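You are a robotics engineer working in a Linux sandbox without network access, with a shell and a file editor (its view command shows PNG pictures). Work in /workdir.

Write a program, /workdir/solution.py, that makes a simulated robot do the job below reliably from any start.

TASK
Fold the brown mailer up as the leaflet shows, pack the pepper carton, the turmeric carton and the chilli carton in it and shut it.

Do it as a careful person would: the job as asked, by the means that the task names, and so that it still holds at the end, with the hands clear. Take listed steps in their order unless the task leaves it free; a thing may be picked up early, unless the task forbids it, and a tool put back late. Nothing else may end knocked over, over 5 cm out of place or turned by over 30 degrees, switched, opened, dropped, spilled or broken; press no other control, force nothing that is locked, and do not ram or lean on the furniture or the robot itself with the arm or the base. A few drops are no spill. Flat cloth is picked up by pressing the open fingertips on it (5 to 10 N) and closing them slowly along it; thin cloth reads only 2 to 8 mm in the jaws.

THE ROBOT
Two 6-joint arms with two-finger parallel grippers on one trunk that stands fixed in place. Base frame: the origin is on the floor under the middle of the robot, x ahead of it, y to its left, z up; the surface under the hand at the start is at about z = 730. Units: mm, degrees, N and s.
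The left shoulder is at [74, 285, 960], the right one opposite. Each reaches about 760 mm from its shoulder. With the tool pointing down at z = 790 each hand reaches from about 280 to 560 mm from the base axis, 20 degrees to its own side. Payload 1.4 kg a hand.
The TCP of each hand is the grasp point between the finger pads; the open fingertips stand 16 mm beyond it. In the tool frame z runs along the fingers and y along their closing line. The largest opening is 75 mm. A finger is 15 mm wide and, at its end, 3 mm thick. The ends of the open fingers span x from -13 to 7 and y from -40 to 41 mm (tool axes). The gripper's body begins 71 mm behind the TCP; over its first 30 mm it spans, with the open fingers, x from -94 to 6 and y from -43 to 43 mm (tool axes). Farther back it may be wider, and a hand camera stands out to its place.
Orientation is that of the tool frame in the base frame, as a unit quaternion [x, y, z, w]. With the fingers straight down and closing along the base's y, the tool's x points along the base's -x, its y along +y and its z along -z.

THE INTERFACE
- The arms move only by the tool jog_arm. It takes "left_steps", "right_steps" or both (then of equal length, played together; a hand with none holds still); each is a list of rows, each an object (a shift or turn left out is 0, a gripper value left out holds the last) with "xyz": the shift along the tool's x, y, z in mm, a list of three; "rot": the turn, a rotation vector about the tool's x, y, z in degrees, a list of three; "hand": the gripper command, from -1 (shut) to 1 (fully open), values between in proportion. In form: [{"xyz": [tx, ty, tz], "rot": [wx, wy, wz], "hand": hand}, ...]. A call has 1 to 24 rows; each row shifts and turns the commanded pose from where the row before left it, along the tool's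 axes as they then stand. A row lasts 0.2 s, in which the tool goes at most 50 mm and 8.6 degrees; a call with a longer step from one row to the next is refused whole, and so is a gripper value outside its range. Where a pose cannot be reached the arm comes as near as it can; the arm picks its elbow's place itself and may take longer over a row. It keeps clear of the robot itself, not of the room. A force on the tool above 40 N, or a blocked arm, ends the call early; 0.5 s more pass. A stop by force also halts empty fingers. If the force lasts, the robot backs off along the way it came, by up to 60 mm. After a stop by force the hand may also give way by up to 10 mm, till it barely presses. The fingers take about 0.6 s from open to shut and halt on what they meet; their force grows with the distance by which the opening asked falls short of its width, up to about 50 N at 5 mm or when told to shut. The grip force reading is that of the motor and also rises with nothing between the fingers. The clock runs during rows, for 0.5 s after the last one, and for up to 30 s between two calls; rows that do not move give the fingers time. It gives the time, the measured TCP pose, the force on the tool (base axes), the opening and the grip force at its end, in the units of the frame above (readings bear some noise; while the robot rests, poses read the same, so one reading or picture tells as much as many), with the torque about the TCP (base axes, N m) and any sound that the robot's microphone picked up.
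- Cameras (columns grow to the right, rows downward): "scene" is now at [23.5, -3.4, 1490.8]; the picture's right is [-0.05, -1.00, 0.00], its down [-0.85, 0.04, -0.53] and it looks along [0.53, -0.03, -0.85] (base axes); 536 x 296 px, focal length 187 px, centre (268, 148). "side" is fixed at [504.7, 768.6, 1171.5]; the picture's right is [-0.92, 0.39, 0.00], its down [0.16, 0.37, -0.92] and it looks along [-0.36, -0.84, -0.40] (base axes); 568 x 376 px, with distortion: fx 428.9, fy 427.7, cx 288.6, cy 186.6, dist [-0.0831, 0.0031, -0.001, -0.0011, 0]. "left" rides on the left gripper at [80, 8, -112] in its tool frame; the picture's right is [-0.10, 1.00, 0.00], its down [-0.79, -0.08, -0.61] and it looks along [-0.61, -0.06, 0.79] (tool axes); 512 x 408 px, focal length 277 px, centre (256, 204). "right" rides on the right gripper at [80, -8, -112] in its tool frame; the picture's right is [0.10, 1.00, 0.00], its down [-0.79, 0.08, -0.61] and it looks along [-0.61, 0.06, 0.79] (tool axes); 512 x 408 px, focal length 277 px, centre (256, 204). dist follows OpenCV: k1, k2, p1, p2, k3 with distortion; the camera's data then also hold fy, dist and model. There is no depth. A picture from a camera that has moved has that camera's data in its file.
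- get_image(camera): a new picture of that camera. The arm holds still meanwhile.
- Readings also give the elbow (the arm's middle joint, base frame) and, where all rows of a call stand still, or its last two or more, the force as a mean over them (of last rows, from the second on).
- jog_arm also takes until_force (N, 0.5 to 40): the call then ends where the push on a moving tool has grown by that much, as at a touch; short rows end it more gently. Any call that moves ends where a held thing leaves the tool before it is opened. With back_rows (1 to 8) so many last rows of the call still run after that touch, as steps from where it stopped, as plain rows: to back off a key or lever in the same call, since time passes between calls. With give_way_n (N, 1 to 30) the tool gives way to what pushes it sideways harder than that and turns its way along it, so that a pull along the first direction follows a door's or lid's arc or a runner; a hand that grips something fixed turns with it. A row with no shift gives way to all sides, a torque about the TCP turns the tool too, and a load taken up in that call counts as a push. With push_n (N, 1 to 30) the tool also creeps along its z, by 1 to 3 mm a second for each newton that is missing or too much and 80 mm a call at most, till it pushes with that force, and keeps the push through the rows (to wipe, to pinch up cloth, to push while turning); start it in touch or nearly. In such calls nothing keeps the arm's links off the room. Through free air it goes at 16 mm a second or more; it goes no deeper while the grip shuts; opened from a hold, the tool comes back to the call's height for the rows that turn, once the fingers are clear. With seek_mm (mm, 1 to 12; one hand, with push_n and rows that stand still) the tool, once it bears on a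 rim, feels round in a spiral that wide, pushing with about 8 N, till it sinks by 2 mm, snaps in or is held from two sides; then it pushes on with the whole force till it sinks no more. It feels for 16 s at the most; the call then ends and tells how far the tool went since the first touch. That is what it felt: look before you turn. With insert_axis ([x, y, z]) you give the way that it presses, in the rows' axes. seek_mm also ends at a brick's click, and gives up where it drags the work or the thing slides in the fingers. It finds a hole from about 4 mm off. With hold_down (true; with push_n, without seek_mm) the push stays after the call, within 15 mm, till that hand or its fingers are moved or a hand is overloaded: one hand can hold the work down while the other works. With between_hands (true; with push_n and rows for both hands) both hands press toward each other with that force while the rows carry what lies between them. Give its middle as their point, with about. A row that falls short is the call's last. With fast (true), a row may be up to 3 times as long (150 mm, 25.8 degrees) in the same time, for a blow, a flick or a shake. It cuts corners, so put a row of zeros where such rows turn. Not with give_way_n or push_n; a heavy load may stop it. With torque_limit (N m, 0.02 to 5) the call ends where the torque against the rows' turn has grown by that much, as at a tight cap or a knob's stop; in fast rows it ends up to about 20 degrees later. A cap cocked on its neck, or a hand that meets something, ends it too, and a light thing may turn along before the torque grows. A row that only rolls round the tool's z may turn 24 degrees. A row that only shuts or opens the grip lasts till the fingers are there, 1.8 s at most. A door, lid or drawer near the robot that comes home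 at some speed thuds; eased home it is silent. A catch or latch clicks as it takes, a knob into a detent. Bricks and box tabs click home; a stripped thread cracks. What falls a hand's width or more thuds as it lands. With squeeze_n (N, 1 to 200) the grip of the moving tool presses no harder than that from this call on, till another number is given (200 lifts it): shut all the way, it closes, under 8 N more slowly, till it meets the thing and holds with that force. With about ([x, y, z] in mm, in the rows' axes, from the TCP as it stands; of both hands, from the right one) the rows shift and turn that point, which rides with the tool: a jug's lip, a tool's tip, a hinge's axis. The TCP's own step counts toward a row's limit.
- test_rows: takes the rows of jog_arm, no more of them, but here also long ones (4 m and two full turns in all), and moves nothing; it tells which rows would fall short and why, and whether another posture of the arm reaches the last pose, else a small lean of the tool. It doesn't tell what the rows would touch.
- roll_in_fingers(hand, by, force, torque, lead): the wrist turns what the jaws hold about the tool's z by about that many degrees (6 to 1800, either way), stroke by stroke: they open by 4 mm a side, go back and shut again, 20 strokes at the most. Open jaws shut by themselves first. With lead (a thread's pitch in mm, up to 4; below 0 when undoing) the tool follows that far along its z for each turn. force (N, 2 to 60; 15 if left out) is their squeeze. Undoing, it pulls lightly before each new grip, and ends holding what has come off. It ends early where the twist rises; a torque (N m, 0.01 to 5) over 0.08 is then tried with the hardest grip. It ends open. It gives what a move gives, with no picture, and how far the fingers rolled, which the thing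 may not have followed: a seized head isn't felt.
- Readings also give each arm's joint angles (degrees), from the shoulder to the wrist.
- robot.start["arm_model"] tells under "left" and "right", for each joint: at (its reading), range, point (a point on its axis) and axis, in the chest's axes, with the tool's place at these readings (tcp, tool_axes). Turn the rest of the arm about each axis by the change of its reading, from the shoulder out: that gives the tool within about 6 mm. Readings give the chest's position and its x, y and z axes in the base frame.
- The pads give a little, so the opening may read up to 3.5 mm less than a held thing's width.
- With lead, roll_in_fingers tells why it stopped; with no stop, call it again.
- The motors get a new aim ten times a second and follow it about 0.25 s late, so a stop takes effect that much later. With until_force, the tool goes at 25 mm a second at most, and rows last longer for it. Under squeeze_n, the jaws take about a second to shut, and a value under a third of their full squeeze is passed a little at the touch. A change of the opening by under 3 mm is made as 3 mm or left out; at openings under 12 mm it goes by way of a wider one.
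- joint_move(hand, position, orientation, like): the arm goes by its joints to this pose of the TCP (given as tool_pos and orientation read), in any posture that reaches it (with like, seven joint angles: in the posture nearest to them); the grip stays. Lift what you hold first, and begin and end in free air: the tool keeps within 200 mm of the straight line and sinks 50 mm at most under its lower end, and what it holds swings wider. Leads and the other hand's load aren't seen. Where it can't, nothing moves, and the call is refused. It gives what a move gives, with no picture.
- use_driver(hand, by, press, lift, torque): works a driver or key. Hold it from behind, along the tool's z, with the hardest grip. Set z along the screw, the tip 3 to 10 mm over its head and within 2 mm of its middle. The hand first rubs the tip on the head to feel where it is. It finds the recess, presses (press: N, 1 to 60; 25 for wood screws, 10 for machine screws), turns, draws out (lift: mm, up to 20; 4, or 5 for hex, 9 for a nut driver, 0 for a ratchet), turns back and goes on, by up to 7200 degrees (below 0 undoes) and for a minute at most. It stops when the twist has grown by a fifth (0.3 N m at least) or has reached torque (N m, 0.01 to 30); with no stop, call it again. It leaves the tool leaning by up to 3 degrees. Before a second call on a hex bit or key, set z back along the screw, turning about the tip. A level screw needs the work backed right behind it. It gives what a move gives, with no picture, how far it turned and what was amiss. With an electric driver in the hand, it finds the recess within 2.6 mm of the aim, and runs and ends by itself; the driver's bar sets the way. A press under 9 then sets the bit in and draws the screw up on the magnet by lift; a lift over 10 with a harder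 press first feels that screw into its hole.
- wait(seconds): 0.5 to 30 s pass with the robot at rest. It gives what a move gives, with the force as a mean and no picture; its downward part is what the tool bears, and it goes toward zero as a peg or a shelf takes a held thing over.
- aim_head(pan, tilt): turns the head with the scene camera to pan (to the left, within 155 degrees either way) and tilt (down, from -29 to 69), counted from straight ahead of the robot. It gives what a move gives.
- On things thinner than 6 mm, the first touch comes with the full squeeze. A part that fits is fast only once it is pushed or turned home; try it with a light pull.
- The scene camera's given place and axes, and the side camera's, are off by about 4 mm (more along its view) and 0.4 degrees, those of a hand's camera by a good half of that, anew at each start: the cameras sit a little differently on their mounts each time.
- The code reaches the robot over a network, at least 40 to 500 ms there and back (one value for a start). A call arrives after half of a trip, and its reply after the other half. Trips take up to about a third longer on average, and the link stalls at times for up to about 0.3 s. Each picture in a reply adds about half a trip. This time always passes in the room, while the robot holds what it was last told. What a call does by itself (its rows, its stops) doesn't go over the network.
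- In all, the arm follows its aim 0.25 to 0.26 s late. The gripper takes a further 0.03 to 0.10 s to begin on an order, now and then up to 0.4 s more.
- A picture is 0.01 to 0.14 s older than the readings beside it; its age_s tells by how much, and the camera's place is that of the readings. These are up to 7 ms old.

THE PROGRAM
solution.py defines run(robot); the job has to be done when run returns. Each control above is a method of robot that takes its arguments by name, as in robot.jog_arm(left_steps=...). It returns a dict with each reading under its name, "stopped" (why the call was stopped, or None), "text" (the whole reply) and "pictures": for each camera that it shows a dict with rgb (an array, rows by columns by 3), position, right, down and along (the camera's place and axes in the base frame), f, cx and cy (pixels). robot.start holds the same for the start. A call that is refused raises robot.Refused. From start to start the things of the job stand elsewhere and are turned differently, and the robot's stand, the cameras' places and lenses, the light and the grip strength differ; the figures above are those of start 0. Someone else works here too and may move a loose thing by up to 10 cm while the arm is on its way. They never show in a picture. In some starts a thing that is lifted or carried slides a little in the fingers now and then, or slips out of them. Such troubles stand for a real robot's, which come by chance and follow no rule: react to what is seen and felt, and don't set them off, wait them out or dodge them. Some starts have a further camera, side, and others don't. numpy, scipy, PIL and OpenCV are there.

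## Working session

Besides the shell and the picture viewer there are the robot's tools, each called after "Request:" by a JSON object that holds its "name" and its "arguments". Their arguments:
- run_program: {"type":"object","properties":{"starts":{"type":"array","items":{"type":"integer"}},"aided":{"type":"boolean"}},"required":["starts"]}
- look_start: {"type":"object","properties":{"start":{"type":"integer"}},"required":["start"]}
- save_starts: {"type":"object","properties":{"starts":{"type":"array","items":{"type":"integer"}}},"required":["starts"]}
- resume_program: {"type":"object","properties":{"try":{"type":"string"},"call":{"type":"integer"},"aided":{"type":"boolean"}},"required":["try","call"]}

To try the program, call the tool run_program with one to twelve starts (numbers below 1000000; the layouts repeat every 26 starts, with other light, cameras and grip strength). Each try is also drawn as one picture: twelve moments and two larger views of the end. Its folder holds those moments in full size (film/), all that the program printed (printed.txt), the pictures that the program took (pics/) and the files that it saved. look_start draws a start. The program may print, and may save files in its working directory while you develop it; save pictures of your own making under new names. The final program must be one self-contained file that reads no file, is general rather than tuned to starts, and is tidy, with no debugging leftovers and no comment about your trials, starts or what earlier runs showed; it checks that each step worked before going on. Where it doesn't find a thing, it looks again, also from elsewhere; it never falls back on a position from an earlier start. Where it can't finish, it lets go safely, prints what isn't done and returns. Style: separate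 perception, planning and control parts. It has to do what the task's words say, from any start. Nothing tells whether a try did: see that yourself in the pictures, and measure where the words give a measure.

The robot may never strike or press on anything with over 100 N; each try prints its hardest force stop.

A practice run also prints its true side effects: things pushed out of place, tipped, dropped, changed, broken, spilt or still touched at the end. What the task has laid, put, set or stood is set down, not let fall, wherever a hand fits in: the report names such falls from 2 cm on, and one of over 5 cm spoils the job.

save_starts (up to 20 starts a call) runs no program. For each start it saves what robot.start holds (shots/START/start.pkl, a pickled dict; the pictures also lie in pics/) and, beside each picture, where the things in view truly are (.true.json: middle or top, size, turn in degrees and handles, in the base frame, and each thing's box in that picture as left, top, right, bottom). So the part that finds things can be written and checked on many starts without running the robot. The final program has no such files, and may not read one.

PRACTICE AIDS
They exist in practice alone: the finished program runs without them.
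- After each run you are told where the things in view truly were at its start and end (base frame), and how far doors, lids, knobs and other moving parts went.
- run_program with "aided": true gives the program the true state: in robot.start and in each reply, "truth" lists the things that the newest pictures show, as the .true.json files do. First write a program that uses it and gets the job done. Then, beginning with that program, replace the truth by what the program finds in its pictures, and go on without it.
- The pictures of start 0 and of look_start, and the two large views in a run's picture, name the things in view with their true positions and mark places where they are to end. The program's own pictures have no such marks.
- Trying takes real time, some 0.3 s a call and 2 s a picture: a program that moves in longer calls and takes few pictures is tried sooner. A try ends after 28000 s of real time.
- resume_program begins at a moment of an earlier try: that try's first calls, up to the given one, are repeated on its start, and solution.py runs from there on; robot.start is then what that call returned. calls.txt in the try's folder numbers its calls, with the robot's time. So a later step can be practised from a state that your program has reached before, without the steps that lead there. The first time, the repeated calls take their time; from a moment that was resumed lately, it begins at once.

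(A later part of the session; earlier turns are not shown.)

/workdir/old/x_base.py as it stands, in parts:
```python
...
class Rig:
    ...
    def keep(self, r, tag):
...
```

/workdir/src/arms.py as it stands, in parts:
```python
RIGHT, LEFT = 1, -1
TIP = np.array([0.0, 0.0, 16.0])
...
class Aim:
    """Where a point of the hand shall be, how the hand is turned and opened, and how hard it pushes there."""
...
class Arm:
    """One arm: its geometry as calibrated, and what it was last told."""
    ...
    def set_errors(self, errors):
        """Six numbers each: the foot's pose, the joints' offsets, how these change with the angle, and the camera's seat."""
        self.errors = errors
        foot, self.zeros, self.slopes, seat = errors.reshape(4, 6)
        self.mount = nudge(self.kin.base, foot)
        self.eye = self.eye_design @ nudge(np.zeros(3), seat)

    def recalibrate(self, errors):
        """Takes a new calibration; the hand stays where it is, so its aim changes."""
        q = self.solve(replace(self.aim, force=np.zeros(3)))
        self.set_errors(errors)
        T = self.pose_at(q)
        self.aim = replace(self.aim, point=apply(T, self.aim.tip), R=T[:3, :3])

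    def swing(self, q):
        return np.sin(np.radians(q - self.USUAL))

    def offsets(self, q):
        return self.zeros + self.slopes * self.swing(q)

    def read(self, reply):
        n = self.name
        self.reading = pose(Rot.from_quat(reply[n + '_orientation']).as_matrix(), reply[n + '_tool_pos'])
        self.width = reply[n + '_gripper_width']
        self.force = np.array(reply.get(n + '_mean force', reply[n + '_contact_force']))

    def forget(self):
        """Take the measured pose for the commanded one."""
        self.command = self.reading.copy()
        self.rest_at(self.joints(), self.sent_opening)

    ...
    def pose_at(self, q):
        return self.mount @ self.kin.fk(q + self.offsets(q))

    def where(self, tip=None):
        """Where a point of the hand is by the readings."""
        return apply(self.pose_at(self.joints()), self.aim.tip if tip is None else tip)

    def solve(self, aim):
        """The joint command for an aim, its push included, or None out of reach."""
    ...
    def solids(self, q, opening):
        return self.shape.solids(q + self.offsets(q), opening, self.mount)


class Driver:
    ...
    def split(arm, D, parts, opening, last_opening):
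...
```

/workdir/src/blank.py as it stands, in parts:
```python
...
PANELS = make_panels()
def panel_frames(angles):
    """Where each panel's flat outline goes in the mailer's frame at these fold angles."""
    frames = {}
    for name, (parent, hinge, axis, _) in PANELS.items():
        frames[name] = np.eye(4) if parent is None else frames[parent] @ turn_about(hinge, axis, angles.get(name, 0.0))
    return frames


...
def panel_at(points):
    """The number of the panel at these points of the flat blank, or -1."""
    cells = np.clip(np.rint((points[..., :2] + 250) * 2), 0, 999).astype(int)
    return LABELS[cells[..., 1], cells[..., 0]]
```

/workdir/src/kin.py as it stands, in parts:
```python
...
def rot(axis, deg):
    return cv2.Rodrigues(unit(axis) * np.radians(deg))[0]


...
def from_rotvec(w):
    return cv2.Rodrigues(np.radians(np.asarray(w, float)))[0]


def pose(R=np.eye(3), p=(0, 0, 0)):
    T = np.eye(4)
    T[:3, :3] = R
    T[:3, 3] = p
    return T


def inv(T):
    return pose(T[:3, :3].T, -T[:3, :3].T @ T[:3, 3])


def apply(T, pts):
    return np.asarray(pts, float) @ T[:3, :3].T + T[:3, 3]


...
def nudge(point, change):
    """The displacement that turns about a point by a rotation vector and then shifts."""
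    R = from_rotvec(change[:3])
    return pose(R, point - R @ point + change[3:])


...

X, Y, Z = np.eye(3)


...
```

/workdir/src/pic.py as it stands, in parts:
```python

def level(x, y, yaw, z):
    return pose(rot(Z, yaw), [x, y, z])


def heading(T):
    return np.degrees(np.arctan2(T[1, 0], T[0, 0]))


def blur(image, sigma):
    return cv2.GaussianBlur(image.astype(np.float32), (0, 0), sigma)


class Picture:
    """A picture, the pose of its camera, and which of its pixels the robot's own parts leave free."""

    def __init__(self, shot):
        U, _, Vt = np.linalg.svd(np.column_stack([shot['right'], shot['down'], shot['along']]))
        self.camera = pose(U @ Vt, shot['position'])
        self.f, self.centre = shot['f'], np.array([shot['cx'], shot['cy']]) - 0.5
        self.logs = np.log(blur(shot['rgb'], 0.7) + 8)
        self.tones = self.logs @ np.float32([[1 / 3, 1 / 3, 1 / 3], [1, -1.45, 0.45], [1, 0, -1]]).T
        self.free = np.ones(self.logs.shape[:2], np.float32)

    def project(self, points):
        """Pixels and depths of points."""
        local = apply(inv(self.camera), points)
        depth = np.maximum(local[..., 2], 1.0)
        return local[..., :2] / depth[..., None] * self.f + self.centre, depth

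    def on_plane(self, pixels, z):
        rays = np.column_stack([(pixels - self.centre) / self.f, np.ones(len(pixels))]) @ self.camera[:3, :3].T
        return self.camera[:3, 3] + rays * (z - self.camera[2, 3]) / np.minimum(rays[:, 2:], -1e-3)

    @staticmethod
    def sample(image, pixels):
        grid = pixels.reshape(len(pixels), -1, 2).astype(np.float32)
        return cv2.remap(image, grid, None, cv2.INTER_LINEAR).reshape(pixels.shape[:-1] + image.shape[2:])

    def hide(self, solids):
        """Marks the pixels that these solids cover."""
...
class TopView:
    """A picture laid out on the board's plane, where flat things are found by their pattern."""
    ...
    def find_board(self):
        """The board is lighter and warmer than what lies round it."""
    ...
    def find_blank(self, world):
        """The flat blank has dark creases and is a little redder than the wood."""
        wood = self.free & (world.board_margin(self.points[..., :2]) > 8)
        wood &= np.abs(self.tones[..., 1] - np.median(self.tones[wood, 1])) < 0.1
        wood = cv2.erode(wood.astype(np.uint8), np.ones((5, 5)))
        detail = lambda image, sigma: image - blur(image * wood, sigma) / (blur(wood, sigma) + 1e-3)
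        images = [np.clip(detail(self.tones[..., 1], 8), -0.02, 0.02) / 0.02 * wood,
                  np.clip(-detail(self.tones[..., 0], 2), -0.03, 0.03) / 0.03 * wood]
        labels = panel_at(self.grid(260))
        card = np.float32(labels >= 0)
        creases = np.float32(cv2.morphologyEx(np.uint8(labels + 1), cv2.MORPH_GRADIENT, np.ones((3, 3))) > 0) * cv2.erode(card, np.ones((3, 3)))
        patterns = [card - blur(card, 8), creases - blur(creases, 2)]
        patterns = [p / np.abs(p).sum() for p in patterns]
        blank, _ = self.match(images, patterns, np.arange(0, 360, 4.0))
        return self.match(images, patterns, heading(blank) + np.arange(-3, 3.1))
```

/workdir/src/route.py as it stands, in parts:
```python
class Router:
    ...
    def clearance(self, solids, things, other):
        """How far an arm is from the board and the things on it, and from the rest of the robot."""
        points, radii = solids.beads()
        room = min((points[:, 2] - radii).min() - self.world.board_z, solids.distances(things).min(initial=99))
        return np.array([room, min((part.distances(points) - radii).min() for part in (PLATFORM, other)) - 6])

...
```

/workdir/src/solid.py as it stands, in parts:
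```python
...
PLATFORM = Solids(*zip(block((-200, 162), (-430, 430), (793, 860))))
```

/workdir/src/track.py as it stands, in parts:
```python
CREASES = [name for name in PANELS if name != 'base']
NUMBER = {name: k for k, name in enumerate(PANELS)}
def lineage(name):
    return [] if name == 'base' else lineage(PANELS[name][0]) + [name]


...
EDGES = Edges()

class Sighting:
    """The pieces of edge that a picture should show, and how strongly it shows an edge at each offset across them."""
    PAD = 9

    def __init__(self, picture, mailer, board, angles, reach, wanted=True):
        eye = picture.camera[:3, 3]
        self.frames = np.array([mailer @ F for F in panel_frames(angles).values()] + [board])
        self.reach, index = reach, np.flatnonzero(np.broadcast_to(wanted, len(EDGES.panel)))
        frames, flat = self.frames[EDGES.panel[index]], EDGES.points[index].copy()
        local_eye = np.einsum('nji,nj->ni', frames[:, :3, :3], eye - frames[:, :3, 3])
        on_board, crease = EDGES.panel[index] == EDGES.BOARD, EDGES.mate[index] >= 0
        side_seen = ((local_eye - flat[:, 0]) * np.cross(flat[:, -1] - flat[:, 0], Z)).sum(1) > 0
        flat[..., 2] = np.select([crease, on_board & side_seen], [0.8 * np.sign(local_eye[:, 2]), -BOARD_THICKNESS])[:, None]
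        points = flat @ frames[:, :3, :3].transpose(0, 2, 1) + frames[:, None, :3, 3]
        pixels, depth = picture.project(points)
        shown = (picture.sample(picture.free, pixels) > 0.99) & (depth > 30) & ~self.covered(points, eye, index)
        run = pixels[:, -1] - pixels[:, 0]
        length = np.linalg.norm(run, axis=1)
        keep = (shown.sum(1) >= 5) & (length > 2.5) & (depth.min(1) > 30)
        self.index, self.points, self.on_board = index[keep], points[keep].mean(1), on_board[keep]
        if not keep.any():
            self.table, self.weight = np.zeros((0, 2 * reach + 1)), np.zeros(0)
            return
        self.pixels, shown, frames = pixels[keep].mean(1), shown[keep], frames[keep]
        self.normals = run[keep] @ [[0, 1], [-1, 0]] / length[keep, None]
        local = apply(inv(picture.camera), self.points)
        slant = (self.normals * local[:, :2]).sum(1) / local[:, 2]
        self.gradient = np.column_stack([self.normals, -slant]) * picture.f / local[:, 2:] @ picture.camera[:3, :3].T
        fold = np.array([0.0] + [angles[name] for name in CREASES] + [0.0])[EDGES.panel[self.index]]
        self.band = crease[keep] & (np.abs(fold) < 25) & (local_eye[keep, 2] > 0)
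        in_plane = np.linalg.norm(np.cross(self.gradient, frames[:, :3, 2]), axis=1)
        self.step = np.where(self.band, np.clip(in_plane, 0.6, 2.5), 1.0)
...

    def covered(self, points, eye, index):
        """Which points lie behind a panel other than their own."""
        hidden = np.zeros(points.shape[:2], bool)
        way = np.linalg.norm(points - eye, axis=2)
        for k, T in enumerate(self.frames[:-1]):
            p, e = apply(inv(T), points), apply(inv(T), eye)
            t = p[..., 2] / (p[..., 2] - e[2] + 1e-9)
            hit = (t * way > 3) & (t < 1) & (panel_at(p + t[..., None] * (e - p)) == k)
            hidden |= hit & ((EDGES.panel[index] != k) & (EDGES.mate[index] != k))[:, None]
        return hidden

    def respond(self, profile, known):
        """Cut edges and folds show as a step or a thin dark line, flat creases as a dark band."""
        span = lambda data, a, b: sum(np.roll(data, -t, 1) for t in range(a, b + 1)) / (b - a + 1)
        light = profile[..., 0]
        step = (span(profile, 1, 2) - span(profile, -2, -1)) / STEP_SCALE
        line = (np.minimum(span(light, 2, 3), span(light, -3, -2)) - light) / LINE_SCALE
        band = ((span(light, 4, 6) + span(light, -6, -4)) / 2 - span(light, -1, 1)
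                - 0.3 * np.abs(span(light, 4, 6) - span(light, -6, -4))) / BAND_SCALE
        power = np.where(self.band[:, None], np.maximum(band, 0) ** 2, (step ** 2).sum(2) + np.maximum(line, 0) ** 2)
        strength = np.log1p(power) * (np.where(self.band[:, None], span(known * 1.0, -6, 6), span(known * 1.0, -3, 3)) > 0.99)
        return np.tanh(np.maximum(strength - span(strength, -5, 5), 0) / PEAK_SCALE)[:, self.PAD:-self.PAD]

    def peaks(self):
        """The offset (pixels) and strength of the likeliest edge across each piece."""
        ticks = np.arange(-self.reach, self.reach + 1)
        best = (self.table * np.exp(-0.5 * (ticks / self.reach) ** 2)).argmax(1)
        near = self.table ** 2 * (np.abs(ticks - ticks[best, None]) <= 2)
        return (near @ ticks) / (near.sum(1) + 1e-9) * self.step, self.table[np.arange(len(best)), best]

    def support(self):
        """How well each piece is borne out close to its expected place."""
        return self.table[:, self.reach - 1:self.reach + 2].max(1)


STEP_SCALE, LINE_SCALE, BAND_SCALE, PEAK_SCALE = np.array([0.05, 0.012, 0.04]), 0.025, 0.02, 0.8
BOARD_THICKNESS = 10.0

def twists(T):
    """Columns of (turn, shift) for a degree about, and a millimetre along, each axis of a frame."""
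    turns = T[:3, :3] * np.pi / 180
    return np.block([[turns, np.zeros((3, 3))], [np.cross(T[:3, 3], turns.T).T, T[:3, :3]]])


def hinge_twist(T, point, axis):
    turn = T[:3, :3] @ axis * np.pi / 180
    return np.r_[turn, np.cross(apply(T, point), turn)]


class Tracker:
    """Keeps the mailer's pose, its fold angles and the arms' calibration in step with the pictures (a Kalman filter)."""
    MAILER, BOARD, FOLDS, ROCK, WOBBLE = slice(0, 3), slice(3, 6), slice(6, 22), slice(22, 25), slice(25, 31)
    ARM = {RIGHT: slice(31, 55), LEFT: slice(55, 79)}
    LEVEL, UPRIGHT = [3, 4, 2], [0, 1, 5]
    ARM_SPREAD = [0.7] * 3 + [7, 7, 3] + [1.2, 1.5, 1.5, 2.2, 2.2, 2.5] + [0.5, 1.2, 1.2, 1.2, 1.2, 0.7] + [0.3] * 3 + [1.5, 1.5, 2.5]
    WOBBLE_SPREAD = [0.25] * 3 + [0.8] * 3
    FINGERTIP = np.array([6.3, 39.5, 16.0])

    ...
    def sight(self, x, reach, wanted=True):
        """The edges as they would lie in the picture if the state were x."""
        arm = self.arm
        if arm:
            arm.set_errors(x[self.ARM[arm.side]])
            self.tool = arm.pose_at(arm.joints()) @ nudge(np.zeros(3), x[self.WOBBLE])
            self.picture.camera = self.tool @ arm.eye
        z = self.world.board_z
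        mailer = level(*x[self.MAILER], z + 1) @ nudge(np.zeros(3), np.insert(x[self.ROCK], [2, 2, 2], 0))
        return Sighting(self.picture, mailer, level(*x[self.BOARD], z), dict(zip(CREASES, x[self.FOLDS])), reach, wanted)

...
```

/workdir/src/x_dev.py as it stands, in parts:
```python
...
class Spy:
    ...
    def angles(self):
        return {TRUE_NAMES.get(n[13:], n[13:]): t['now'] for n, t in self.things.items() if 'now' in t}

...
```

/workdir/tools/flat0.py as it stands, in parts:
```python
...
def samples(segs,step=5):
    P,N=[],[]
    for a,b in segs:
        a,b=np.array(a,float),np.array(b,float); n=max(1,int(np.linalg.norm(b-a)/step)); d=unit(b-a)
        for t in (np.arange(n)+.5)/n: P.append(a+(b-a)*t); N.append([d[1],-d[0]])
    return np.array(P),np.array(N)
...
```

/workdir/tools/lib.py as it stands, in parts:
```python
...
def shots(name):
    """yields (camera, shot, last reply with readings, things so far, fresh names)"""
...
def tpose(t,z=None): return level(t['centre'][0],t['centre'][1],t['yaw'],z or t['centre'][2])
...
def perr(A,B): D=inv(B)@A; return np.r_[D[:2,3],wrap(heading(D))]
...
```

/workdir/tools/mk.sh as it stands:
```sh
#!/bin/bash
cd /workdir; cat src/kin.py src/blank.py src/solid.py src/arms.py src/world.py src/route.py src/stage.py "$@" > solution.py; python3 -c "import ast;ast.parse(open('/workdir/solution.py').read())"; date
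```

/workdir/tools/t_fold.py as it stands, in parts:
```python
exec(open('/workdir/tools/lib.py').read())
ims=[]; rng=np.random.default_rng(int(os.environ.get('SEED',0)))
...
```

```bash
cd /workdir && mkdir -p old && cp -r src old/src_a && python3 - <<'P'
import re
s=open('src/pic.py').read()
s=s.replace('''    def __init__(self, shot):
        U, _, Vt = np.linalg.svd(np.column_stack([shot['right'], shot['down'], shot['along']]))
        self.camera = pose(U @ Vt, shot['position'])
''','''    def __init__(self, shot, arm=None):
        U, _, Vt = np.linalg.svd(np.column_stack([shot['right'], shot['down'], shot['along']]))
        self.camera, self.arm = pose(U @ Vt, shot['position']), arm
        if arm:
            self.joints, self.opening = arm.joints(), arm.width
            self.follow_arm(np.zeros(6))
''').replace('''    def project(self, points):
        """Pixels''','''    def follow_arm(self, wobble):
        """Places a hand's camera by the arm's present calibration."""
        self.tool = self.arm.pose_at(self.joints) @ nudge(np.zeros(3), wobble)
        self.camera = self.tool @ self.arm.eye

    def project(self, points):
        """Pixels''').replace('''        rays = np.column_stack([(pixels - self.centre) / self.f, np.ones(len(pixels))]) @ self.camera[:3, :3].T
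        return self.camera[:3, 3] + rays * (z - self.camera[2, 3]) / np.minimum(rays[:, 2:], -1e-3)
''','''        rays = (pixels - self.centre) / self.f @ self.camera[:3, :2].T + self.camera[:3, 2]
        return self.camera[:3, 3] + rays * (z - self.camera[2, 3]) / np.minimum(rays[..., 2:], -1e-3)
''')
s=s.replace('''

def level(x, y, yaw, z):
    return pose(rot(Z, yaw), [x, y, z])


def heading(T):
    return np.degrees(np.arctan2(T[1, 0], T[0, 0]))
''','')
open('src/pic.py','w').write(s)
k=open('src/kin.py').read()
k=k.replace('''X, Y, Z = np.eye(3)
''','''def level(x, y, yaw, z):
    return pose(rot(Z, yaw), [x, y, z])


def heading(T):
    return np.degrees(np.arctan2(T[1, 0], T[0, 0]))


def climb(score, start, steps, rounds=3):
    """Pattern search for the highest score."""
    best, steps = np.array(start, float), np.array(steps, float)
    value = score(best)
    for _ in range(rounds):
        better = True
        while better:
            better = False
            for move in np.concatenate([np.diag(steps), -np.diag(steps)]):
                if (trial := score(best + move)) > value + 0.05:
                    best, value, better = best + move, trial, True
        steps /= 2
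    return best, value


X, Y, Z = np.eye(3)
''')
open('src/kin.py','w').write(k)

t=open('src/track.py').read()
head=t[:t.index('class Tracker:')]
head=head.replace('''class Sighting:
''','''def covered(points, eye, frames, exempt=lambda panel: False):
    """Which points lie behind a panel of the mailer."""
    hidden = np.zeros(points.shape[:-1], bool)
    way = np.linalg.norm(points - eye, axis=-1)
    for k, T in enumerate(frames):
        p, e = (points - T[:3, 3]) @ T[:3, :3], (eye - T[:3, 3]) @ T[:3, :3]
        t = p[..., 2] / (p[..., 2] - e[2] + 1e-9)
        hidden |= (t * way > 1.5) & (t < 1) & (panel_at(p + t[..., None] * (e - p)) == k) & np.logical_not(exempt(k))
    return hidden


class Sighting:
''')
a=head.index('    def covered(self'); b=head.index('    def respond(')
head=head[:a]+head[b:]
head=head.replace('''        shown = (picture.sample(picture.free, pixels) > 0.99) & (depth > 30) & ~self.covered(points, eye, index)
''','''        own = lambda k: ((EDGES.panel[index] == k) | (EDGES.mate[index] == k))[:, None]
        shown = (picture.sample(picture.free, pixels) > 0.99) & (depth > 30) & ~covered(points, eye, self.frames[:-1], own)
''').replace('''        eye = picture.camera[:3, 3]
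        self.frames =''','''        self.picture, eye = picture, picture.camera[:3, 3]
        self.frames =''')
head=head.replace('''        if not keep.any():
            self.table, self.weight = np.zeros((0, 2 * reach + 1)), np.zeros(0)
            return
''','''        if not keep.any():
            return
''')
tracker='''def joined(sightings, part):
    """One array for the pieces of all pictures."""
    return np.concatenate([part(seen) for seen in sightings] or [[]])


class Tracker:
    """Keeps the mailer's pose, its fold angles and the arms' calibration in step with the pictures (a Kalman filter).

    The state ends with what holds for one look only: how the mailer rocks, and how each hand wobbles."""
    MAILER, BOARD, FOLDS = slice(0, 3), slice(3, 6), slice(6, 22)
    ARM, KEPT, ROCK = {RIGHT: slice(22, 46), LEFT: slice(46, 70)}, slice(0, 70), slice(70, 73)
    LEVEL, UPRIGHT = [3, 4, 2], [0, 1, 5]
    ARM_SPREAD = [0.7] * 3 + [7, 7, 3] + [1.2, 1.5, 1.5, 2.2, 2.2, 2.5] + [0.5, 1.2, 1.2, 1.2, 1.2, 0.7] + [0.3] * 3 + [1.5, 1.5, 2.5]
    ROCK_SPREAD, WOBBLE_SPREAD = [0.7, 0.7, 0.7], [0.25] * 3 + [0.8] * 3
    FINGERTIPS = np.array([[6.3, -39.5, 16.0], [6.3, 39.5, 16.0]])
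    UNSURE, BORNE_OUT = 3.0, 0.6

    def __init__(self, arms, world):
        self.arms, self.world = arms, world
        self.cov = np.diag(np.r_[[5, 5, 1.5], [6, 6, 0.7], [0.3] * 16, self.ARM_SPREAD * 2] ** 2)
        self.random = np.random.default_rng(0)
        self.pictures = []

    def loosen(self, shift=0.0, turn=0.0, **folds):
        """The mailer may have moved, and these creases turned, by about so much."""
        more = np.zeros(len(self.cov))
        more[self.MAILER] = np.square([shift, shift, turn])
        more[self.FOLDS] = np.maximum(np.square([folds.get(name, 0.0) for name in CREASES]) - np.diag(self.cov)[self.FOLDS], 0)
        self.cov += np.diag(more)

    def doubts(self):
        return dict(zip(CREASES, np.sqrt(np.diag(self.cov)[self.FOLDS])))

    def wobble(self, picture):
        first = self.ROCK.stop + 6 * self.pictures.index(picture)
        return slice(first, first + 6)

    def gather(self):
        w, x = self.world, np.zeros(self.ROCK.stop + 6 * len(self.pictures))
        x[self.MAILER], x[self.BOARD] = ([*T[:2, 3], heading(T)] for T in (w.mailer, w.board))
        x[self.FOLDS] = [w.angles[name] for name in CREASES]
        for side, arm in self.arms.items():
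            x[self.ARM[side]] = arm.errors
        return x

    def adopt(self, x):
        w = self.world
        w.mailer, w.board = level(*x[self.MAILER], BOARD_Z + 1), level(*x[self.BOARD], BOARD_Z)
        w.angles.update(zip(CREASES, x[self.FOLDS]))
        for side, arm in self.arms.items():
            arm.recalibrate(x[self.ARM[side]].copy())

    def place_cameras(self, x):
        for side, arm in self.arms.items():
            arm.set_errors(x[self.ARM[side]])
        for picture in self.pictures:
            if picture.arm:
                picture.follow_arm(x[self.wobble(picture)])

    def sight(self, x, reach, wanted=True):
        """The edges as they would lie in the pictures if the state were x."""
        self.place_cameras(x)
        mailer = level(*x[self.MAILER], BOARD_Z + 1) @ nudge(np.zeros(3), np.insert(x[self.ROCK], [2, 2, 2], 0))
        model = mailer, level(*x[self.BOARD], BOARD_Z), dict(zip(CREASES, x[self.FOLDS]))
        return [seen for picture in self.pictures if len((seen := Sighting(picture, *model, reach, wanted)).index)]

    def slopes(self, seen):
        """By how many pixels each piece moves across itself for each part of the state."""
        lever, picture = np.column_stack([np.cross(seen.points, seen.gradient), seen.gradient]), seen.picture
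        J, on_mailer = np.zeros((len(lever), self.ROCK.stop + 6 * len(self.pictures))), ~seen.on_board[:, None]
        mailer, board = (twists(pose(np.eye(3), T[:3, 3])) for T in seen.frames[[0, -1]])
        J[:, self.MAILER] = lever @ mailer[:, self.LEVEL] * on_mailer
        J[:, self.ROCK] = lever @ twists(seen.frames[0])[:, self.UPRIGHT] * on_mailer
        J[:, self.BOARD] = lever @ board[:, self.LEVEL] * ~on_mailer
        hinges = [hinge_twist(seen.frames[NUMBER[name]], *PANELS[name][1:3]) for name in CREASES]
        J[:, self.FOLDS] = lever @ np.transpose(hinges) * EDGES.moved_by[seen.index]
        if arm := picture.arm:
            q = picture.joints
            links = arm.mount @ np.array(arm.kin.frames(q + arm.offsets(q)))
            joints = np.transpose([hinge_twist(*joint) for joint in zip(links, arm.kin.points, arm.kin.axes)])
            parts = [twists(pose(np.eye(3), arm.kin.base)), joints, joints * arm.swing(q), twists(picture.camera)]
            J[:, self.ARM[arm.side]] = -lever @ np.hstack(parts)
            J[:, self.wobble(picture)] = -lever @ twists(picture.tool)
        return J

    def search(self, x, cov, wanted):
        """The likeliest state over a wide range, found by drawing ever closer samples."""
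        J = joined(self.sight(x, 2, wanted), lambda seen: self.slopes(seen) / seen.step[:, None])
        if len(J) < 8:
            return x
        spread = np.sqrt(np.percentile(((J @ cov) * J).sum(1), 80))
        reach = int(np.clip(3 * spread, 6, 70))
        sightings = self.sight(x, reach, wanted)
        table, weight = joined(sightings, lambda seen: seen.table), joined(sightings, lambda seen: seen.weight)
        values, vectors = np.linalg.eigh(cov)
        root = vectors * np.sqrt(np.maximum(values, 0))
        _, sizes, modes = np.linalg.svd(J @ root, full_matrices=False)
        basis = root @ modes[sizes >= min(0.3 * np.sqrt(len(J)), sizes[0])].T
        moves, rows, ticks = np.float32(J @ basis), np.arange(len(J)), np.arange(-reach, reach + 1)

        def scores(z, width):
            soft = (table[:, :, None] * np.exp(-0.5 * ((ticks[:, None] - ticks) / width) ** 2, dtype=np.float32)).max(1)
            soft = np.pad((soft - soft.mean(1, keepdims=True) * (reach > 12)) * weight[:, None], ((0, 0), (1, 1)))
            cells = np.clip(np.float32(z) @ moves.T + reach + 1.5, 0, len(ticks) + 1).astype(np.int32)
            return soft[rows, cells].sum(1) - 0.25 * (z ** 2).sum(1)

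        z, width = self.random.normal(size=(6000, basis.shape[1])) * 1.2, max(spread / 4, 1.5)
        whitening = 1 / np.sqrt((moves ** 2).mean(0))
        for _ in range(9):
            best = z[np.argsort(scores(z, width))[-40:]]
            z = np.repeat(best, 40, 0)
            z += self.random.normal(size=z.shape) * np.minimum(0.7 * width * whitening, 0.6) * (np.arange(len(z)) % 40 > 0)[:, None]
            width = max(0.72 * width, 1.2)
        return x + basis @ best[-1]

    def scan(self, x, crease, unsure):
        """The angle of one crease at which the panels that hang on it are borne out best."""
        k = self.FOLDS.start + CREASES.index(crease)
        others = [n for n, name in enumerate(CREASES) if name in unsure and crease in lineage(name)[:-1]]
        wanted = EDGES.moved_by[:, CREASES.index(crease)] & ~(EDGES.moved_by[:, others].any(1) & (EDGES.mate != NUMBER[crease]))
        wanted &= (EDGES.panel != NUMBER[crease]) | (EDGES.mate < 0)

        def score(angle):
            sightings = self.sight(np.r_[x[:k], angle, x[k + 1:]], 2, wanted)
            surprise = min(0.25 * ((angle - x[k]) / unsure[crease]) ** 2, 2.0)
            return joined(sightings, lambda seen: (seen.support() - 0.3) * seen.weight).sum() - surprise

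        return max([x[k], *np.arange(-24, 136, 2.0)], key=score)

    def fingertips(self, picture):
        """Rows of (slopes, miss in pixels) that tie the camera's seat to the open fingertips in its picture."""
        rows, seat = [], slice(self.ARM[picture.arm.side].stop - 6, self.ARM[picture.arm.side].stop)
        for tip in apply(picture.tool, self.FINGERTIPS):
            pixel, _ = picture.project(tip)
            grid = pixel + np.dstack(np.meshgrid(np.arange(-12, 12, 0.25), np.arange(-12, 16, 0.25)))
            light = np.exp(picture.sample(picture.tones, grid)[..., 0])
            dark, bright = np.percentile(light[-16:], 20), np.percentile(light[:12], 5)
            finger = light < (dark + bright) / 2
            top = finger.any(1).argmax()
            cap = grid[top:top + 8][finger[top:top + 8]]
            if bright > 2 * dark and finger[top:].any(1).all() and 12 < top < 84 and np.ptp(cap[:, 0]) < 9:
                miss = np.array([cap[:, 0].mean(), cap[0, 1]]) - pixel
                J = np.zeros((2, self.ROCK.stop + 6 * len(self.pictures)))
                moved = [picture.camera @ inv(nudge(np.zeros(3), change)) @ inv(picture.camera) for change in np.eye(6)]
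                J[:, seat] = np.transpose([picture.project(apply(T, tip))[0] - pixel for T in moved])
                if miss @ np.linalg.solve(J[:, seat] @ self.cov[seat, seat] @ J[:, seat].T + np.eye(2), miss) < 14:
                    rows += zip(J, miss)
        return rows

    def refine(self, prior, x, cov, wanted=True):
        """The state and its covariance after pulling each piece to the edge next to it."""
        after = cov
        for reach in (4, 3, 3):
            sightings = self.sight(x, reach, wanted)
            if not sightings:
                break
            miss, strength = joined(sightings, lambda seen: np.transpose(seen.peaks())).T
            noise = 1.0 + (0.8 * joined(sightings, lambda seen: np.linalg.norm(seen.gradient, axis=1))) ** 2
            weight = joined(sightings, lambda seen: seen.weight) * np.maximum(strength - 0.15, 0) / (noise + miss ** 2)
            J = joined(sightings, self.slopes)
            for picture in self.pictures:
                for row, off in self.fingertips(picture) if picture.arm and picture.opening > 73 else ():
                    J, miss, weight = np.vstack([J, row]), np.r_[miss, off], np.r_[weight, 0.5]
            after = np.linalg.solve(np.eye(len(x)) + cov @ (J.T * weight) @ J, cov)
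            x = prior + after @ (J.T * weight) @ (miss + J @ (x - prior))
        return x, (after + after.T) / 2

    def update(self, pictures):
        """Fits the model to pictures, and keeps the fit if they bear out enough of the mailer's edges."""
        self.pictures = pictures
        before = self.gather()
        cov = np.diag(np.r_[np.zeros(self.KEPT.stop), self.ROCK_SPREAD, self.WOBBLE_SPREAD * len(pictures)] ** 2)
        cov[self.KEPT, self.KEPT] = self.cov
        unsure = {name: doubt for name, doubt in self.doubts().items() if doubt > self.UNSURE}
        loose = EDGES.moved_by[:, [CREASES.index(name) for name in unsure]].sum(1)
        sure = loose <= (np.isin(EDGES.panel, [NUMBER[name] for name in unsure]) & (EDGES.mate >= 0))
        prior, x = before.copy(), self.search(before, cov, sure)
        if unsure:
            x, _ = self.refine(prior, x, cov, sure)
        for crease in unsure:
            k = self.FOLDS.start + CREASES.index(crease)
            prior[k] = x[k] = self.scan(x, crease, unsure)
        x, cov = self.refine(prior, x, cov)
        self.sightings = self.sight(x, 2)
        weight = joined(self.sightings, lambda seen: seen.weight * ~seen.on_board)
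        self.share = joined(self.sightings, Sighting.support) @ weight / (weight.sum() + 3)
        if self.share < self.BORNE_OUT:
            self.place_cameras(before)
            return False
        for side, arm in self.arms.items():
            arm.set_errors(before[self.ARM[side]])
        self.cov = cov[self.KEPT, self.KEPT]
        self.adopt(x)
        return True
'''
open('src/track.py','w').write(head+tracker)
P
cat > src/world.py <<'P'


def panel_points(step=9.0):
    """Points spread over each panel and along its rim."""
    out = {}
    for name, (_, _, _, outline) in PANELS.items():
        rim = [a + (b - a) * t for a, b in zip(outline, np.roll(outline, -1, 0))
               for t in np.arange(0, 1, step / max(step, np.linalg.norm(b - a)))]
        lo, hi = outline.min(0), outline.max(0)
        contour = outline[:, :2].astype(np.float32)
        grid = [(u, v, 0.0) for u in np.arange(lo[0], hi[0], 1.6 * step) for v in np.arange(lo[1], hi[1], 1.6 * step)
                if cv2.pointPolygonTest(contour, (float(u), float(v)), True) > 4]
        out[name] = np.array(rim + grid)
    return out


PANEL_POINTS = panel_points()
SUFFIX = {RIGHT: 'R', LEFT: 'L'}
LOWEST = 'the lowest corner of the fingertips'
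BOARD, BOARD_Z, BOARD_THICKNESS = np.array([900.0, 360.0]), 740.0, 10.0
CARTON = np.array([40.0, 62.0, 17.0])
CARTON_TOP = np.array([(u, v, 0.5) for u in (-0.5, 0, 0.5) for v in (-0.5, -0.17, 0.17, 0.5)]) * CARTON
CARTON_CORNERS = np.array([(u, v, z) for u in (-0.5, 0.5) for v in (-0.5, 0.5) for z in (-0.5, 0.5)]) * CARTON


class World:
    """What is known of the things on the board. The board's y points away from the robot."""
    LEAFLET_GAP, LEAFLET_LEAN = 28.0, np.radians(30)

    def __init__(self):
        self.board = self.mailer = None
        self.angles = {name: 0.0 for name in PANELS if name != 'base'}
        self.cartons = {}

    def board_margin(self, points):
        """How far inside the board's edge these points are."""
        return (BOARD / 2 - np.abs((points[..., :2] - self.board[:2, 3]) @ self.board[:2, :2])).min(-1)

    def headroom(self, points):
        """How far points are above the board and in front of the leaflet, which leans back behind its far edge."""
        if self.board is None:
            return points[:, 2] - BOARD_Z
        _, y, z = apply(inv(self.board), points).T
        return np.minimum(z, (BOARD[1] / 2 + self.LEAFLET_GAP - y) * np.cos(self.LEAFLET_LEAN) + z * np.sin(self.LEAFLET_LEAN))

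    def card(self, frame=None):
        """Points all over the mailer, where it is or at another pose."""
        frame, folds = self.mailer if frame is None else frame, panel_frames(self.angles)
        return np.concatenate([apply(frame @ folds[name], points) for name, points in PANEL_POINTS.items()])

    def obstacles(self, but=None):
        """Points on all that stands above the board, with one carton left out."""
        points = [np.zeros((0, 3)) if self.mailer is None else self.card()]
        points = np.concatenate(points + [apply(T, CARTON_TOP) for name, T in self.cartons.items() if name != but])
        return points[points[:, 2] > BOARD_Z + 4]

    def in_box(self, name):
        return name in self.cartons and (np.abs(apply(inv(self.mailer), self.cartons[name][:3, 3])[:2]) < [70, 32]).all()

    def locked(self, side):
        outer, top, inner = (self.angles[name + SUFFIX[side]] for name in ('outer', 'top', 'inner'))
        return outer > 80 and outer + top + inner > 256


class Hand:
    """Aims of one hand, given in a frame and written for the right hand: the left one's are mirrored in u."""

    def __init__(self, frame, side, lean=(0, 0), camera=-45.0, tip=TIP, opening=0.0):
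        self.frame, self.side = frame, side
        self.usual = dict(lean=lean, camera=camera, tip=tip, opening=opening)

    def __call__(self, u, v, z, force=(0, 0, 0), **changes):
        style = {**self.usual, **changes}
        (lean_u, lean_v), s = style['lean'], self.side
        camera = style['camera'] if s == RIGHT else 180 - style['camera']
        R = from_rotvec([-lean_v, s * lean_u, 0]) @ rot(Z, camera) @ np.diag([1.0, -1.0, -1.0])
        if style['tip'] is LOWEST:
            tip = TIP + np.clip(-8 * R[2], -1, 1) * [7, 3 + style['opening'] / 2, 0]
        else:
            tip = np.array(style['tip'], float) * [1, s, 1]
        F = self.frame[:3, :3]
        return Aim(apply(self.frame, [s * u, v, z]), F @ R, tip, F @ (np.array(force, float) * [s, 1, 1]), float(style['opening']))
P
sed -i 's/^BOARD_THICKNESS = 10.0$//' src/track.py
python3 - <<'P'
s=open('/workdir/src/route.py').read()
s=s.replace("room = min((points[:, 2] - radii).min() - self.world.board_z,","room = min((self.world.headroom(points) - radii).min(),").replace("self.world.board_z","BOARD_Z")
open('/workdir/src/route.py','w').write(s)
s=open('/workdir/src/pic.py').read()
s=s.replace("world.board_margin(self.points[..., :2])","world.board_margin(self.points)")
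open('/workdir/src/pic.py','w').write(s)
P
cat > src/cartons.py <<'P'


class CartonFinder:
    """Finds the cartons on the board by their colour against the wood, and fits a box's outline to each."""
    COLOURS = {'pepper': (-0.35, -0.06), 'turmeric': (-0.02, 0.57), 'chilli': (0.65, 0.01)}
    MIDDLE = BOARD_Z + CARTON[2] / 2

    def __init__(self, picture, world):
        self.picture, self.world = picture, world
        self.pixels = np.dstack(np.indices(picture.free.shape)[::-1]).astype(float)
        ground = picture.on_plane(self.pixels, BOARD_Z)
        way = np.linalg.norm(ground - picture.camera[:3, 3], axis=2)
        self.known = (picture.free > 0.5) & (world.board_margin(ground) > 3 + 0.008 * way)
        self.pixel_area = (way / picture.f) ** 2
        chroma = -np.diff(picture.logs, axis=2)
        self.chroma = chroma - (np.median(chroma[self.known], axis=0) if self.known.any() else 0)

    def blob(self, name):
        """The outline of the largest patch of a carton's colour, or None."""
        colour = np.array(self.COLOURS[name])
        along, across = self.chroma @ colour / (colour @ colour), self.chroma @ colour[::-1] * 0 + self.chroma @ [-colour[1], colour[0]]
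        mask = np.uint8(self.known & (along > 0.55) & (np.abs(across) / (colour @ colour) < 0.45 * along))
        size = 1 + 2 * int(5 / np.sqrt(np.median(self.pixel_area[mask > 0]))) if mask.any() else 1
        count, labels = cv2.connectedComponents(cv2.dilate(mask, np.ones((size, size))))
        areas = np.bincount(labels.ravel(), (mask * self.pixel_area).ravel(), count)
        return cv2.convexHull(np.int32(self.pixels[(labels == areas.argmax()) & (mask > 0)])) if areas.max() > 350 else None

    def outline(self, x, pixels):
        """How much of each pixel a carton at (x, y, yaw) covers."""
        corners, _ = self.picture.project(apply(level(*x, self.MIDDLE), CARTON_CORNERS))
        hull = cv2.convexHull(np.float32(corners))[:, 0]
        normals = (np.roll(hull, -1, 0) - hull) @ [[0, 1], [-1, 0]]
        normals /= np.linalg.norm(normals, axis=1, keepdims=True)
        return np.clip((pixels @ normals.T - (hull * normals).sum(1)).min(1) + 0.5, 0, 1)

    def find(self, name):
        """A carton's pose and the share of it that shows, or None."""
        picture, hull = self.picture, self.blob(name)
        if hull is None:
            return None
        patch = cv2.fillConvexPoly(np.zeros(self.known.shape, np.uint8), hull, 1) > 0
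        centre = picture.on_plane(self.pixels[patch].mean(0), self.MIDDLE)
        points = picture.on_plane(self.pixels, self.MIDDLE + 6)
        near = np.linalg.norm(points - centre, axis=2) < 75
        stride = max(1, int(np.sqrt(near.sum() / 5000)))
        near &= (self.pixels % stride == 0).all(2)
        frames = [self.world.mailer @ F for F in panel_frames(self.world.angles).values()]
        unseen = ~self.known[near] | covered(points[near], picture.camera[:3, 3], frames)
        votes, pixels = np.where(patch[near], 1.0, np.where(unseen, -0.03, -1.0)), self.pixels[near]
        score = lambda x: 100 * self.outline(x, pixels) @ votes / patch[near].sum()
        x, fit = max((climb(score, [*centre[:2], yaw], [6, 6, 12], 5) for yaw in (0, 60, 120)), key=lambda found: found[1])
        shown = patch[near].sum() / self.outline(x, pixels).sum()
        self.fit = fit
        return (level(*x, self.MIDDLE), shown) if fit > 65 and shown > 0.3 else None
P
sed -i 's/along, across = self.chroma @ colour \/ (colour @ colour), self.chroma @ colour\[::-1\] \* 0 + self.chroma @ \[-colour\[1\], colour\[0\]\]/along, across = (self.chroma @ axis \/ (colour @ colour) for axis in (colour, [-colour[1], colour[0]]))/; s/np.abs(across) \/ (colour @ colour) < 0.45/np.abs(across) < 0.45/' src/cartons.py
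cat > tools/t_flat.py <<'P'
exec(open('/workdir/tools/lib.py').read())
ims=[]
for n in sys.argv[1].split(','):
    st,S=shots(f'032_start{n}'); arms={s:Arm(s,st) for s in (1,-1)}; w=World(); tr=Tracker(arms,w); P=[]
    for k,(cam,shot,last,th,_) in enumerate(S):
        for a in arms.values(): a.read(last); a.forget()
        arm={'left':arms[-1],'right':arms[1]}.get(cam); p=Picture(shot,arm)
        p.hide(PLATFORM)
        for a in arms.values(): p.hide(a.solids(a.joints(),a.width))
        if cam=='scene':
            v=TopView(p,740.); w.board,_=v.find_board(); w.mailer,_=v.find_blank(w); w.mailer[2,3]=741
        P.append(p)
        if k>2 and cam=='left': continue
        t=time.time(); ok=tr.update(P); t=time.time()-t
        s=f'{n} {k} {cam[0]} share {tr.share:.2f} t {t:.2f} M {perr(w.mailer,tpose(th["brown mailer"]))}'
        for p in P:
            t=time.time(); F=CartonFinder(p,w)
            for c in F.COLOURS:
                F.fit=0; r=F.find(c); e=r and perr(r[0],tpose(th[c+' carton']))
                if r: e[2]=(e[2]+90)%180-90; s+=f' {c[0]}{e} f{F.fit:.0f} s{r[1]:.2f}'
                elif F.fit: s+=f' {c[0]}REJ f{F.fit:.0f}'
            s+=f' ({time.time()-t:.1f}s)|'
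        print(s); P=[]
P
python3 tools/t_flat.py 0,10,13,18
```

```text
0 0 s share 0.80 t 0.13 M [-1.9 -2.6 -0. ] p[ 0.9 -6.1 -1. ] f90 s0.93 t[ 1.7 -3.2 -1.5] f89 s0.77 c[-2.2  0.7  0.2] f91 s0.99 (0.4s)|
0 1 l share 0.80 t 0.26 M [-2.1 -2.5  0. ] p[ 2.9 -0.6 -0.2] f95 s1.01 t[-2.  -2.5 -3. ] f87 s0.90 (0.5s)|
0 2 r share 0.79 t 0.32 M [-1.8 -2.4  0.1] p[-14.3 -11.3 -82. ] f86 s0.60 t[-1.3 -2.4  0.7] f97 s0.98 c[1.9 0.6 1. ] f93 s0.94 (0.9s)|
0 4 r share 0.82 t 0.28 M [-1.6 -2.3  0.2] t[-1.9 -2.5  3.7] f95 s0.99 c[  7.7 -25.6  13. ] f87 s0.33 (0.4s)| p[ 0.6 -4.9 -5.5] f87 s0.90 (0.2s)|
0 6 r share 0.86 t 0.21 M [-1.6 -2.2  0.2] (0.1s)| (0.1s)|
0 8 r share 0.82 t 0.24 M [-1.5 -2.2  0.2] t[-3.4 -3.4  3. ] f93 s0.98 cREJ f88 (0.4s)| p[ -0.4 -11.3  -7. ] f92 s0.89 (0.2s)|
0 10 r share 0.72 t 0.15 M [-1.5 -2.2  0.2] (0.1s)| (0.1s)|
0 12 r share 0.85 t 0.18 M [-1.5 -2.2  0.2] p[ 2.6 -3.5 -1. ] f96 s0.98 (0.6s)| c[1.5 0.6 1. ] f92 s0.39 (0.5s)|
0 14 r share 0.82 t 0.28 M [-1.5 -2.2  0.2] t[-8.7 -2.2  6. ] f89 s0.92 c[-0.1  0.3 -5. ] f94 s0.77 (0.3s)| p[ 1.4 -7.7 -5.5] f88 s0.84 (0.2s)|
0 16 r share 0.84 t 0.22 M [-1.5 -2.3  0.2] (0.1s)| (0.1s)|
10 0 s share 0.76 t 0.15 M [-1.5 -4.7 -0.1] pREJ f75 t[ 3.9 -4.4  2.5] f78 s0.82 c[ 3.9 -5.7 -5. ] f84 s0.89 (0.4s)|
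10 1 l share 0.82 t 0.28 M [-1.7 -5.  -0.1] pREJ f62 c[ 10.3  -7.6 -59. ] f78 s0.31 (0.6s)|
10 2 r share 0.82 t 0.21 M [-1.6 -4.8 -0.2] p[-6.4 -8.3  4. ] f84 s0.80 t[ 3.  -4.8  4. ] f73 s0.79 (0.4s)|
10 4 r share 0.88 t 0.36 M [-1.6 -4.9 -0. ] (0.1s)| t[ 2.8 -6.5  1. ] f96 s0.96 (0.4s)|
10 6 r share 0.85 t 0.27 M [-1.6 -5.   0.1] p[ 0.6 -1.7 -2. ] f83 s0.89 (0.6s)| (0.1s)|
10 8 r share 0.84 t 0.29 M [-1.6 -5.   0.1] t[ 3.7 -7.7 -2. ] f93 s0.98 c[  7.4 -11.5 -14. ] f93 s0.77 (0.3s)| tREJ f30 c[ 5.2 -2.1  0.2] f98 s0.98 (1.5s)|
10 10 r share 0.85 t 0.28 M [-1.6 -5.   0.1] t[ 4.5 -6.2 -2. ] f94 s0.84 c[ 16.6   0.7 -14. ] f92 s0.70 (0.3s)| t[ 4.1 -6.1 -0.5] f94 s0.68 c[ 7.8 -4.   4. ] f91 s0.52 (0.5s)|
10 12 r share 0.87 t 0.24 M [-1.6 -5.   0.1] t[ -7.  -17.9  89.5] f98 s0.99 (0.3s)| (0.1s)|
10 14 r share 0.78 t 0.27 M [-1.6 -5.   0.1] (0.1s)| (0.1s)|
10 16 r share 0.86 t 0.21 M [-1.6 -5.   0.1] t[ 3.5 -6.4 -1.2] f94 s0.93 c[ 5.6 -6.   2.5] f95 s0.89 (0.5s)| t[ 2.8 -4.4  1.8] f95 s0.66 (0.5s)|
13 0 s share 0.71 t 0.15 M [1.8 1.4 0.4] p[-1.9  1.5  3. ] f94 s0.92 t[ 2.1 -4.7 -3. ] f85 s0.93 c[-3.5 -3.4 -0.8] f89 s0.94 (0.4s)|
13 1 l share 0.70 t 0.22 M [1.9 1.4 0.2] p[ 3.5 17.9 -1.5] f89 s0.54 c[-9.8 -3.5  5.2] f82 s0.84 (0.3s)|
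13 2 r share 0.77 t 0.26 M [1.9 1.2 0.2] p[-3.6 -1.2 -4.5] f87 s0.89 tREJ f81 c[-1.4 -3.5  6. ] f82 s0.86 (0.5s)|
13 4 r share 0.79 t 0.27 M [1.9 1.4 0.1] t[ 2.  -6.7  0. ] f89 s0.83 c[-2.9 -3.5  6. ] f87 s0.88 (0.4s)| p[-2.6  1.7  0. ] f97 s1.00 t[ 2.3 -2.3  1.5] f94 s0.95 c[-0.9 -4.   0. ] f94 s0.56 (1.0s)|
13 6 r share 0.79 t 0.25 M [1.8 1.5 0. ] p[9.2 6.2 0.7] f95 s0.63 (0.4s)| c[-1.  -2.8  0. ] f96 s0.97 (0.5s)|
13 8 r share 0.79 t 0.22 M [1.8 1.5 0. ] t[ 4.9  5.  -3. ] f89 s0.59 c[-4.3 -2.   0. ] f90 s0.59 (0.3s)| c[-1.5 -2.4  0. ] f91 s0.92 (0.3s)|
13 10 r share 0.81 t 0.23 M [1.8 1.5 0.1] t[ 2.3  2.3 -0.8] f91 s0.92 c[-2.  -6.6  3. ] f88 s0.67 (0.3s)| c[-2.8 -4.  -0.8] f91 s0.89 (0.2s)|
13 12 r share 0.79 t 0.19 M [1.8 1.6 0.1] t[ 2.5 -2.9 -0.8] f96 s0.97 c[-1.6 -3.5  1.5] f94 s0.94 (0.5s)| c[-2.4 -4.3 -3. ] f89 s0.36 (0.5s)|
13 14 r share 0.79 t 0.22 M [1.8 1.6 0. ] p[24.   4.4  1.5] f83 s0.31 c[-4.6 -3.3  0. ] f93 s0.86 (0.5s)| p[-1.  -1.2  0. ] f93 s0.91 c[-1.3 -3.3  0. ] f98 s0.99 (0.5s)|
13 16 r share 0.83 t 0.15 M [1.8 1.6 0.1] t[ 3.6 -4.5  0.8] f91 s0.51 (0.2s)| tREJ f66 c[-0.9 -3.8  0. ] f82 s0.64 (0.6s)|
18 0 s share 0.72 t 0.12 M [-0.6  1.1 -0.1] p[ 3.3  0.9 -1. ] f79 s0.83 t[-2.4  2.1  7. ] f68 s0.76 c[ 1.8 -0.1  2. ] f75 s0.82 (0.3s)|
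18 1 l share 0.76 t 0.20 M [-0.7  1.3 -0.6] p[ 2.7 -4.9  2. ] f83 s0.82 t[ 7.5 -0.8 -8. ] f83 s0.87 cREJ f64 (0.5s)|
18 2 r share 0.78 t 0.22 M [-0.5  1.2 -0.4] (0.1s)|
18 4 r share 0.78 t 0.34 M [-0.8  1.2 -0.4] t[1.4 1.6 1. ] f90 s0.57 c[ 1.5 -3.8 -2.5] f91 s0.93 (0.4s)| t[0.6 3.4 1. ] f87 s0.89 c[ 4.1 -1.9 -0.2] f93 s0.54 (0.6s)|
18 6 r share 0.79 t 0.23 M [-0.9  1.4 -0.4] cREJ f75 (0.3s)| t[0.1 0.9 1. ] f96 s0.98 c[ 3.1 -1.3  0.5] f97 s0.98 (0.8s)|
18 8 r share 0.82 t 0.27 M [-1.1  1.3 -0.4] t[1.5 4.1 1. ] f89 s0.50 cREJ f85 (0.4s)| tREJ f74 cREJ f12 (0.6s)|
18 10 r share 0.83 t 0.24 M [-1.1  1.3 -0.4] t[ 1.3  2.5 -2. ] f93 s0.94 (0.3s)| c[ 3.1 -3.9  5. ] f91 s0.91 (0.2s)|
18 12 r share 0.83 t 0.21 M [-1.   1.3 -0.4] t[0.4 2.2 1. ] f96 s0.96 c[ 1.8 -2.2 -1.8] f97 s0.99 (0.5s)| t[ 0.8  2.8 -0.5] f96 s0.56 (0.5s)|
18 14 r share 0.82 t 0.28 M [-1.1  1.3 -0.4] c[-0.8 -5.2 -2.5] f96 s0.85 (0.2s)| (0.1s)|
```

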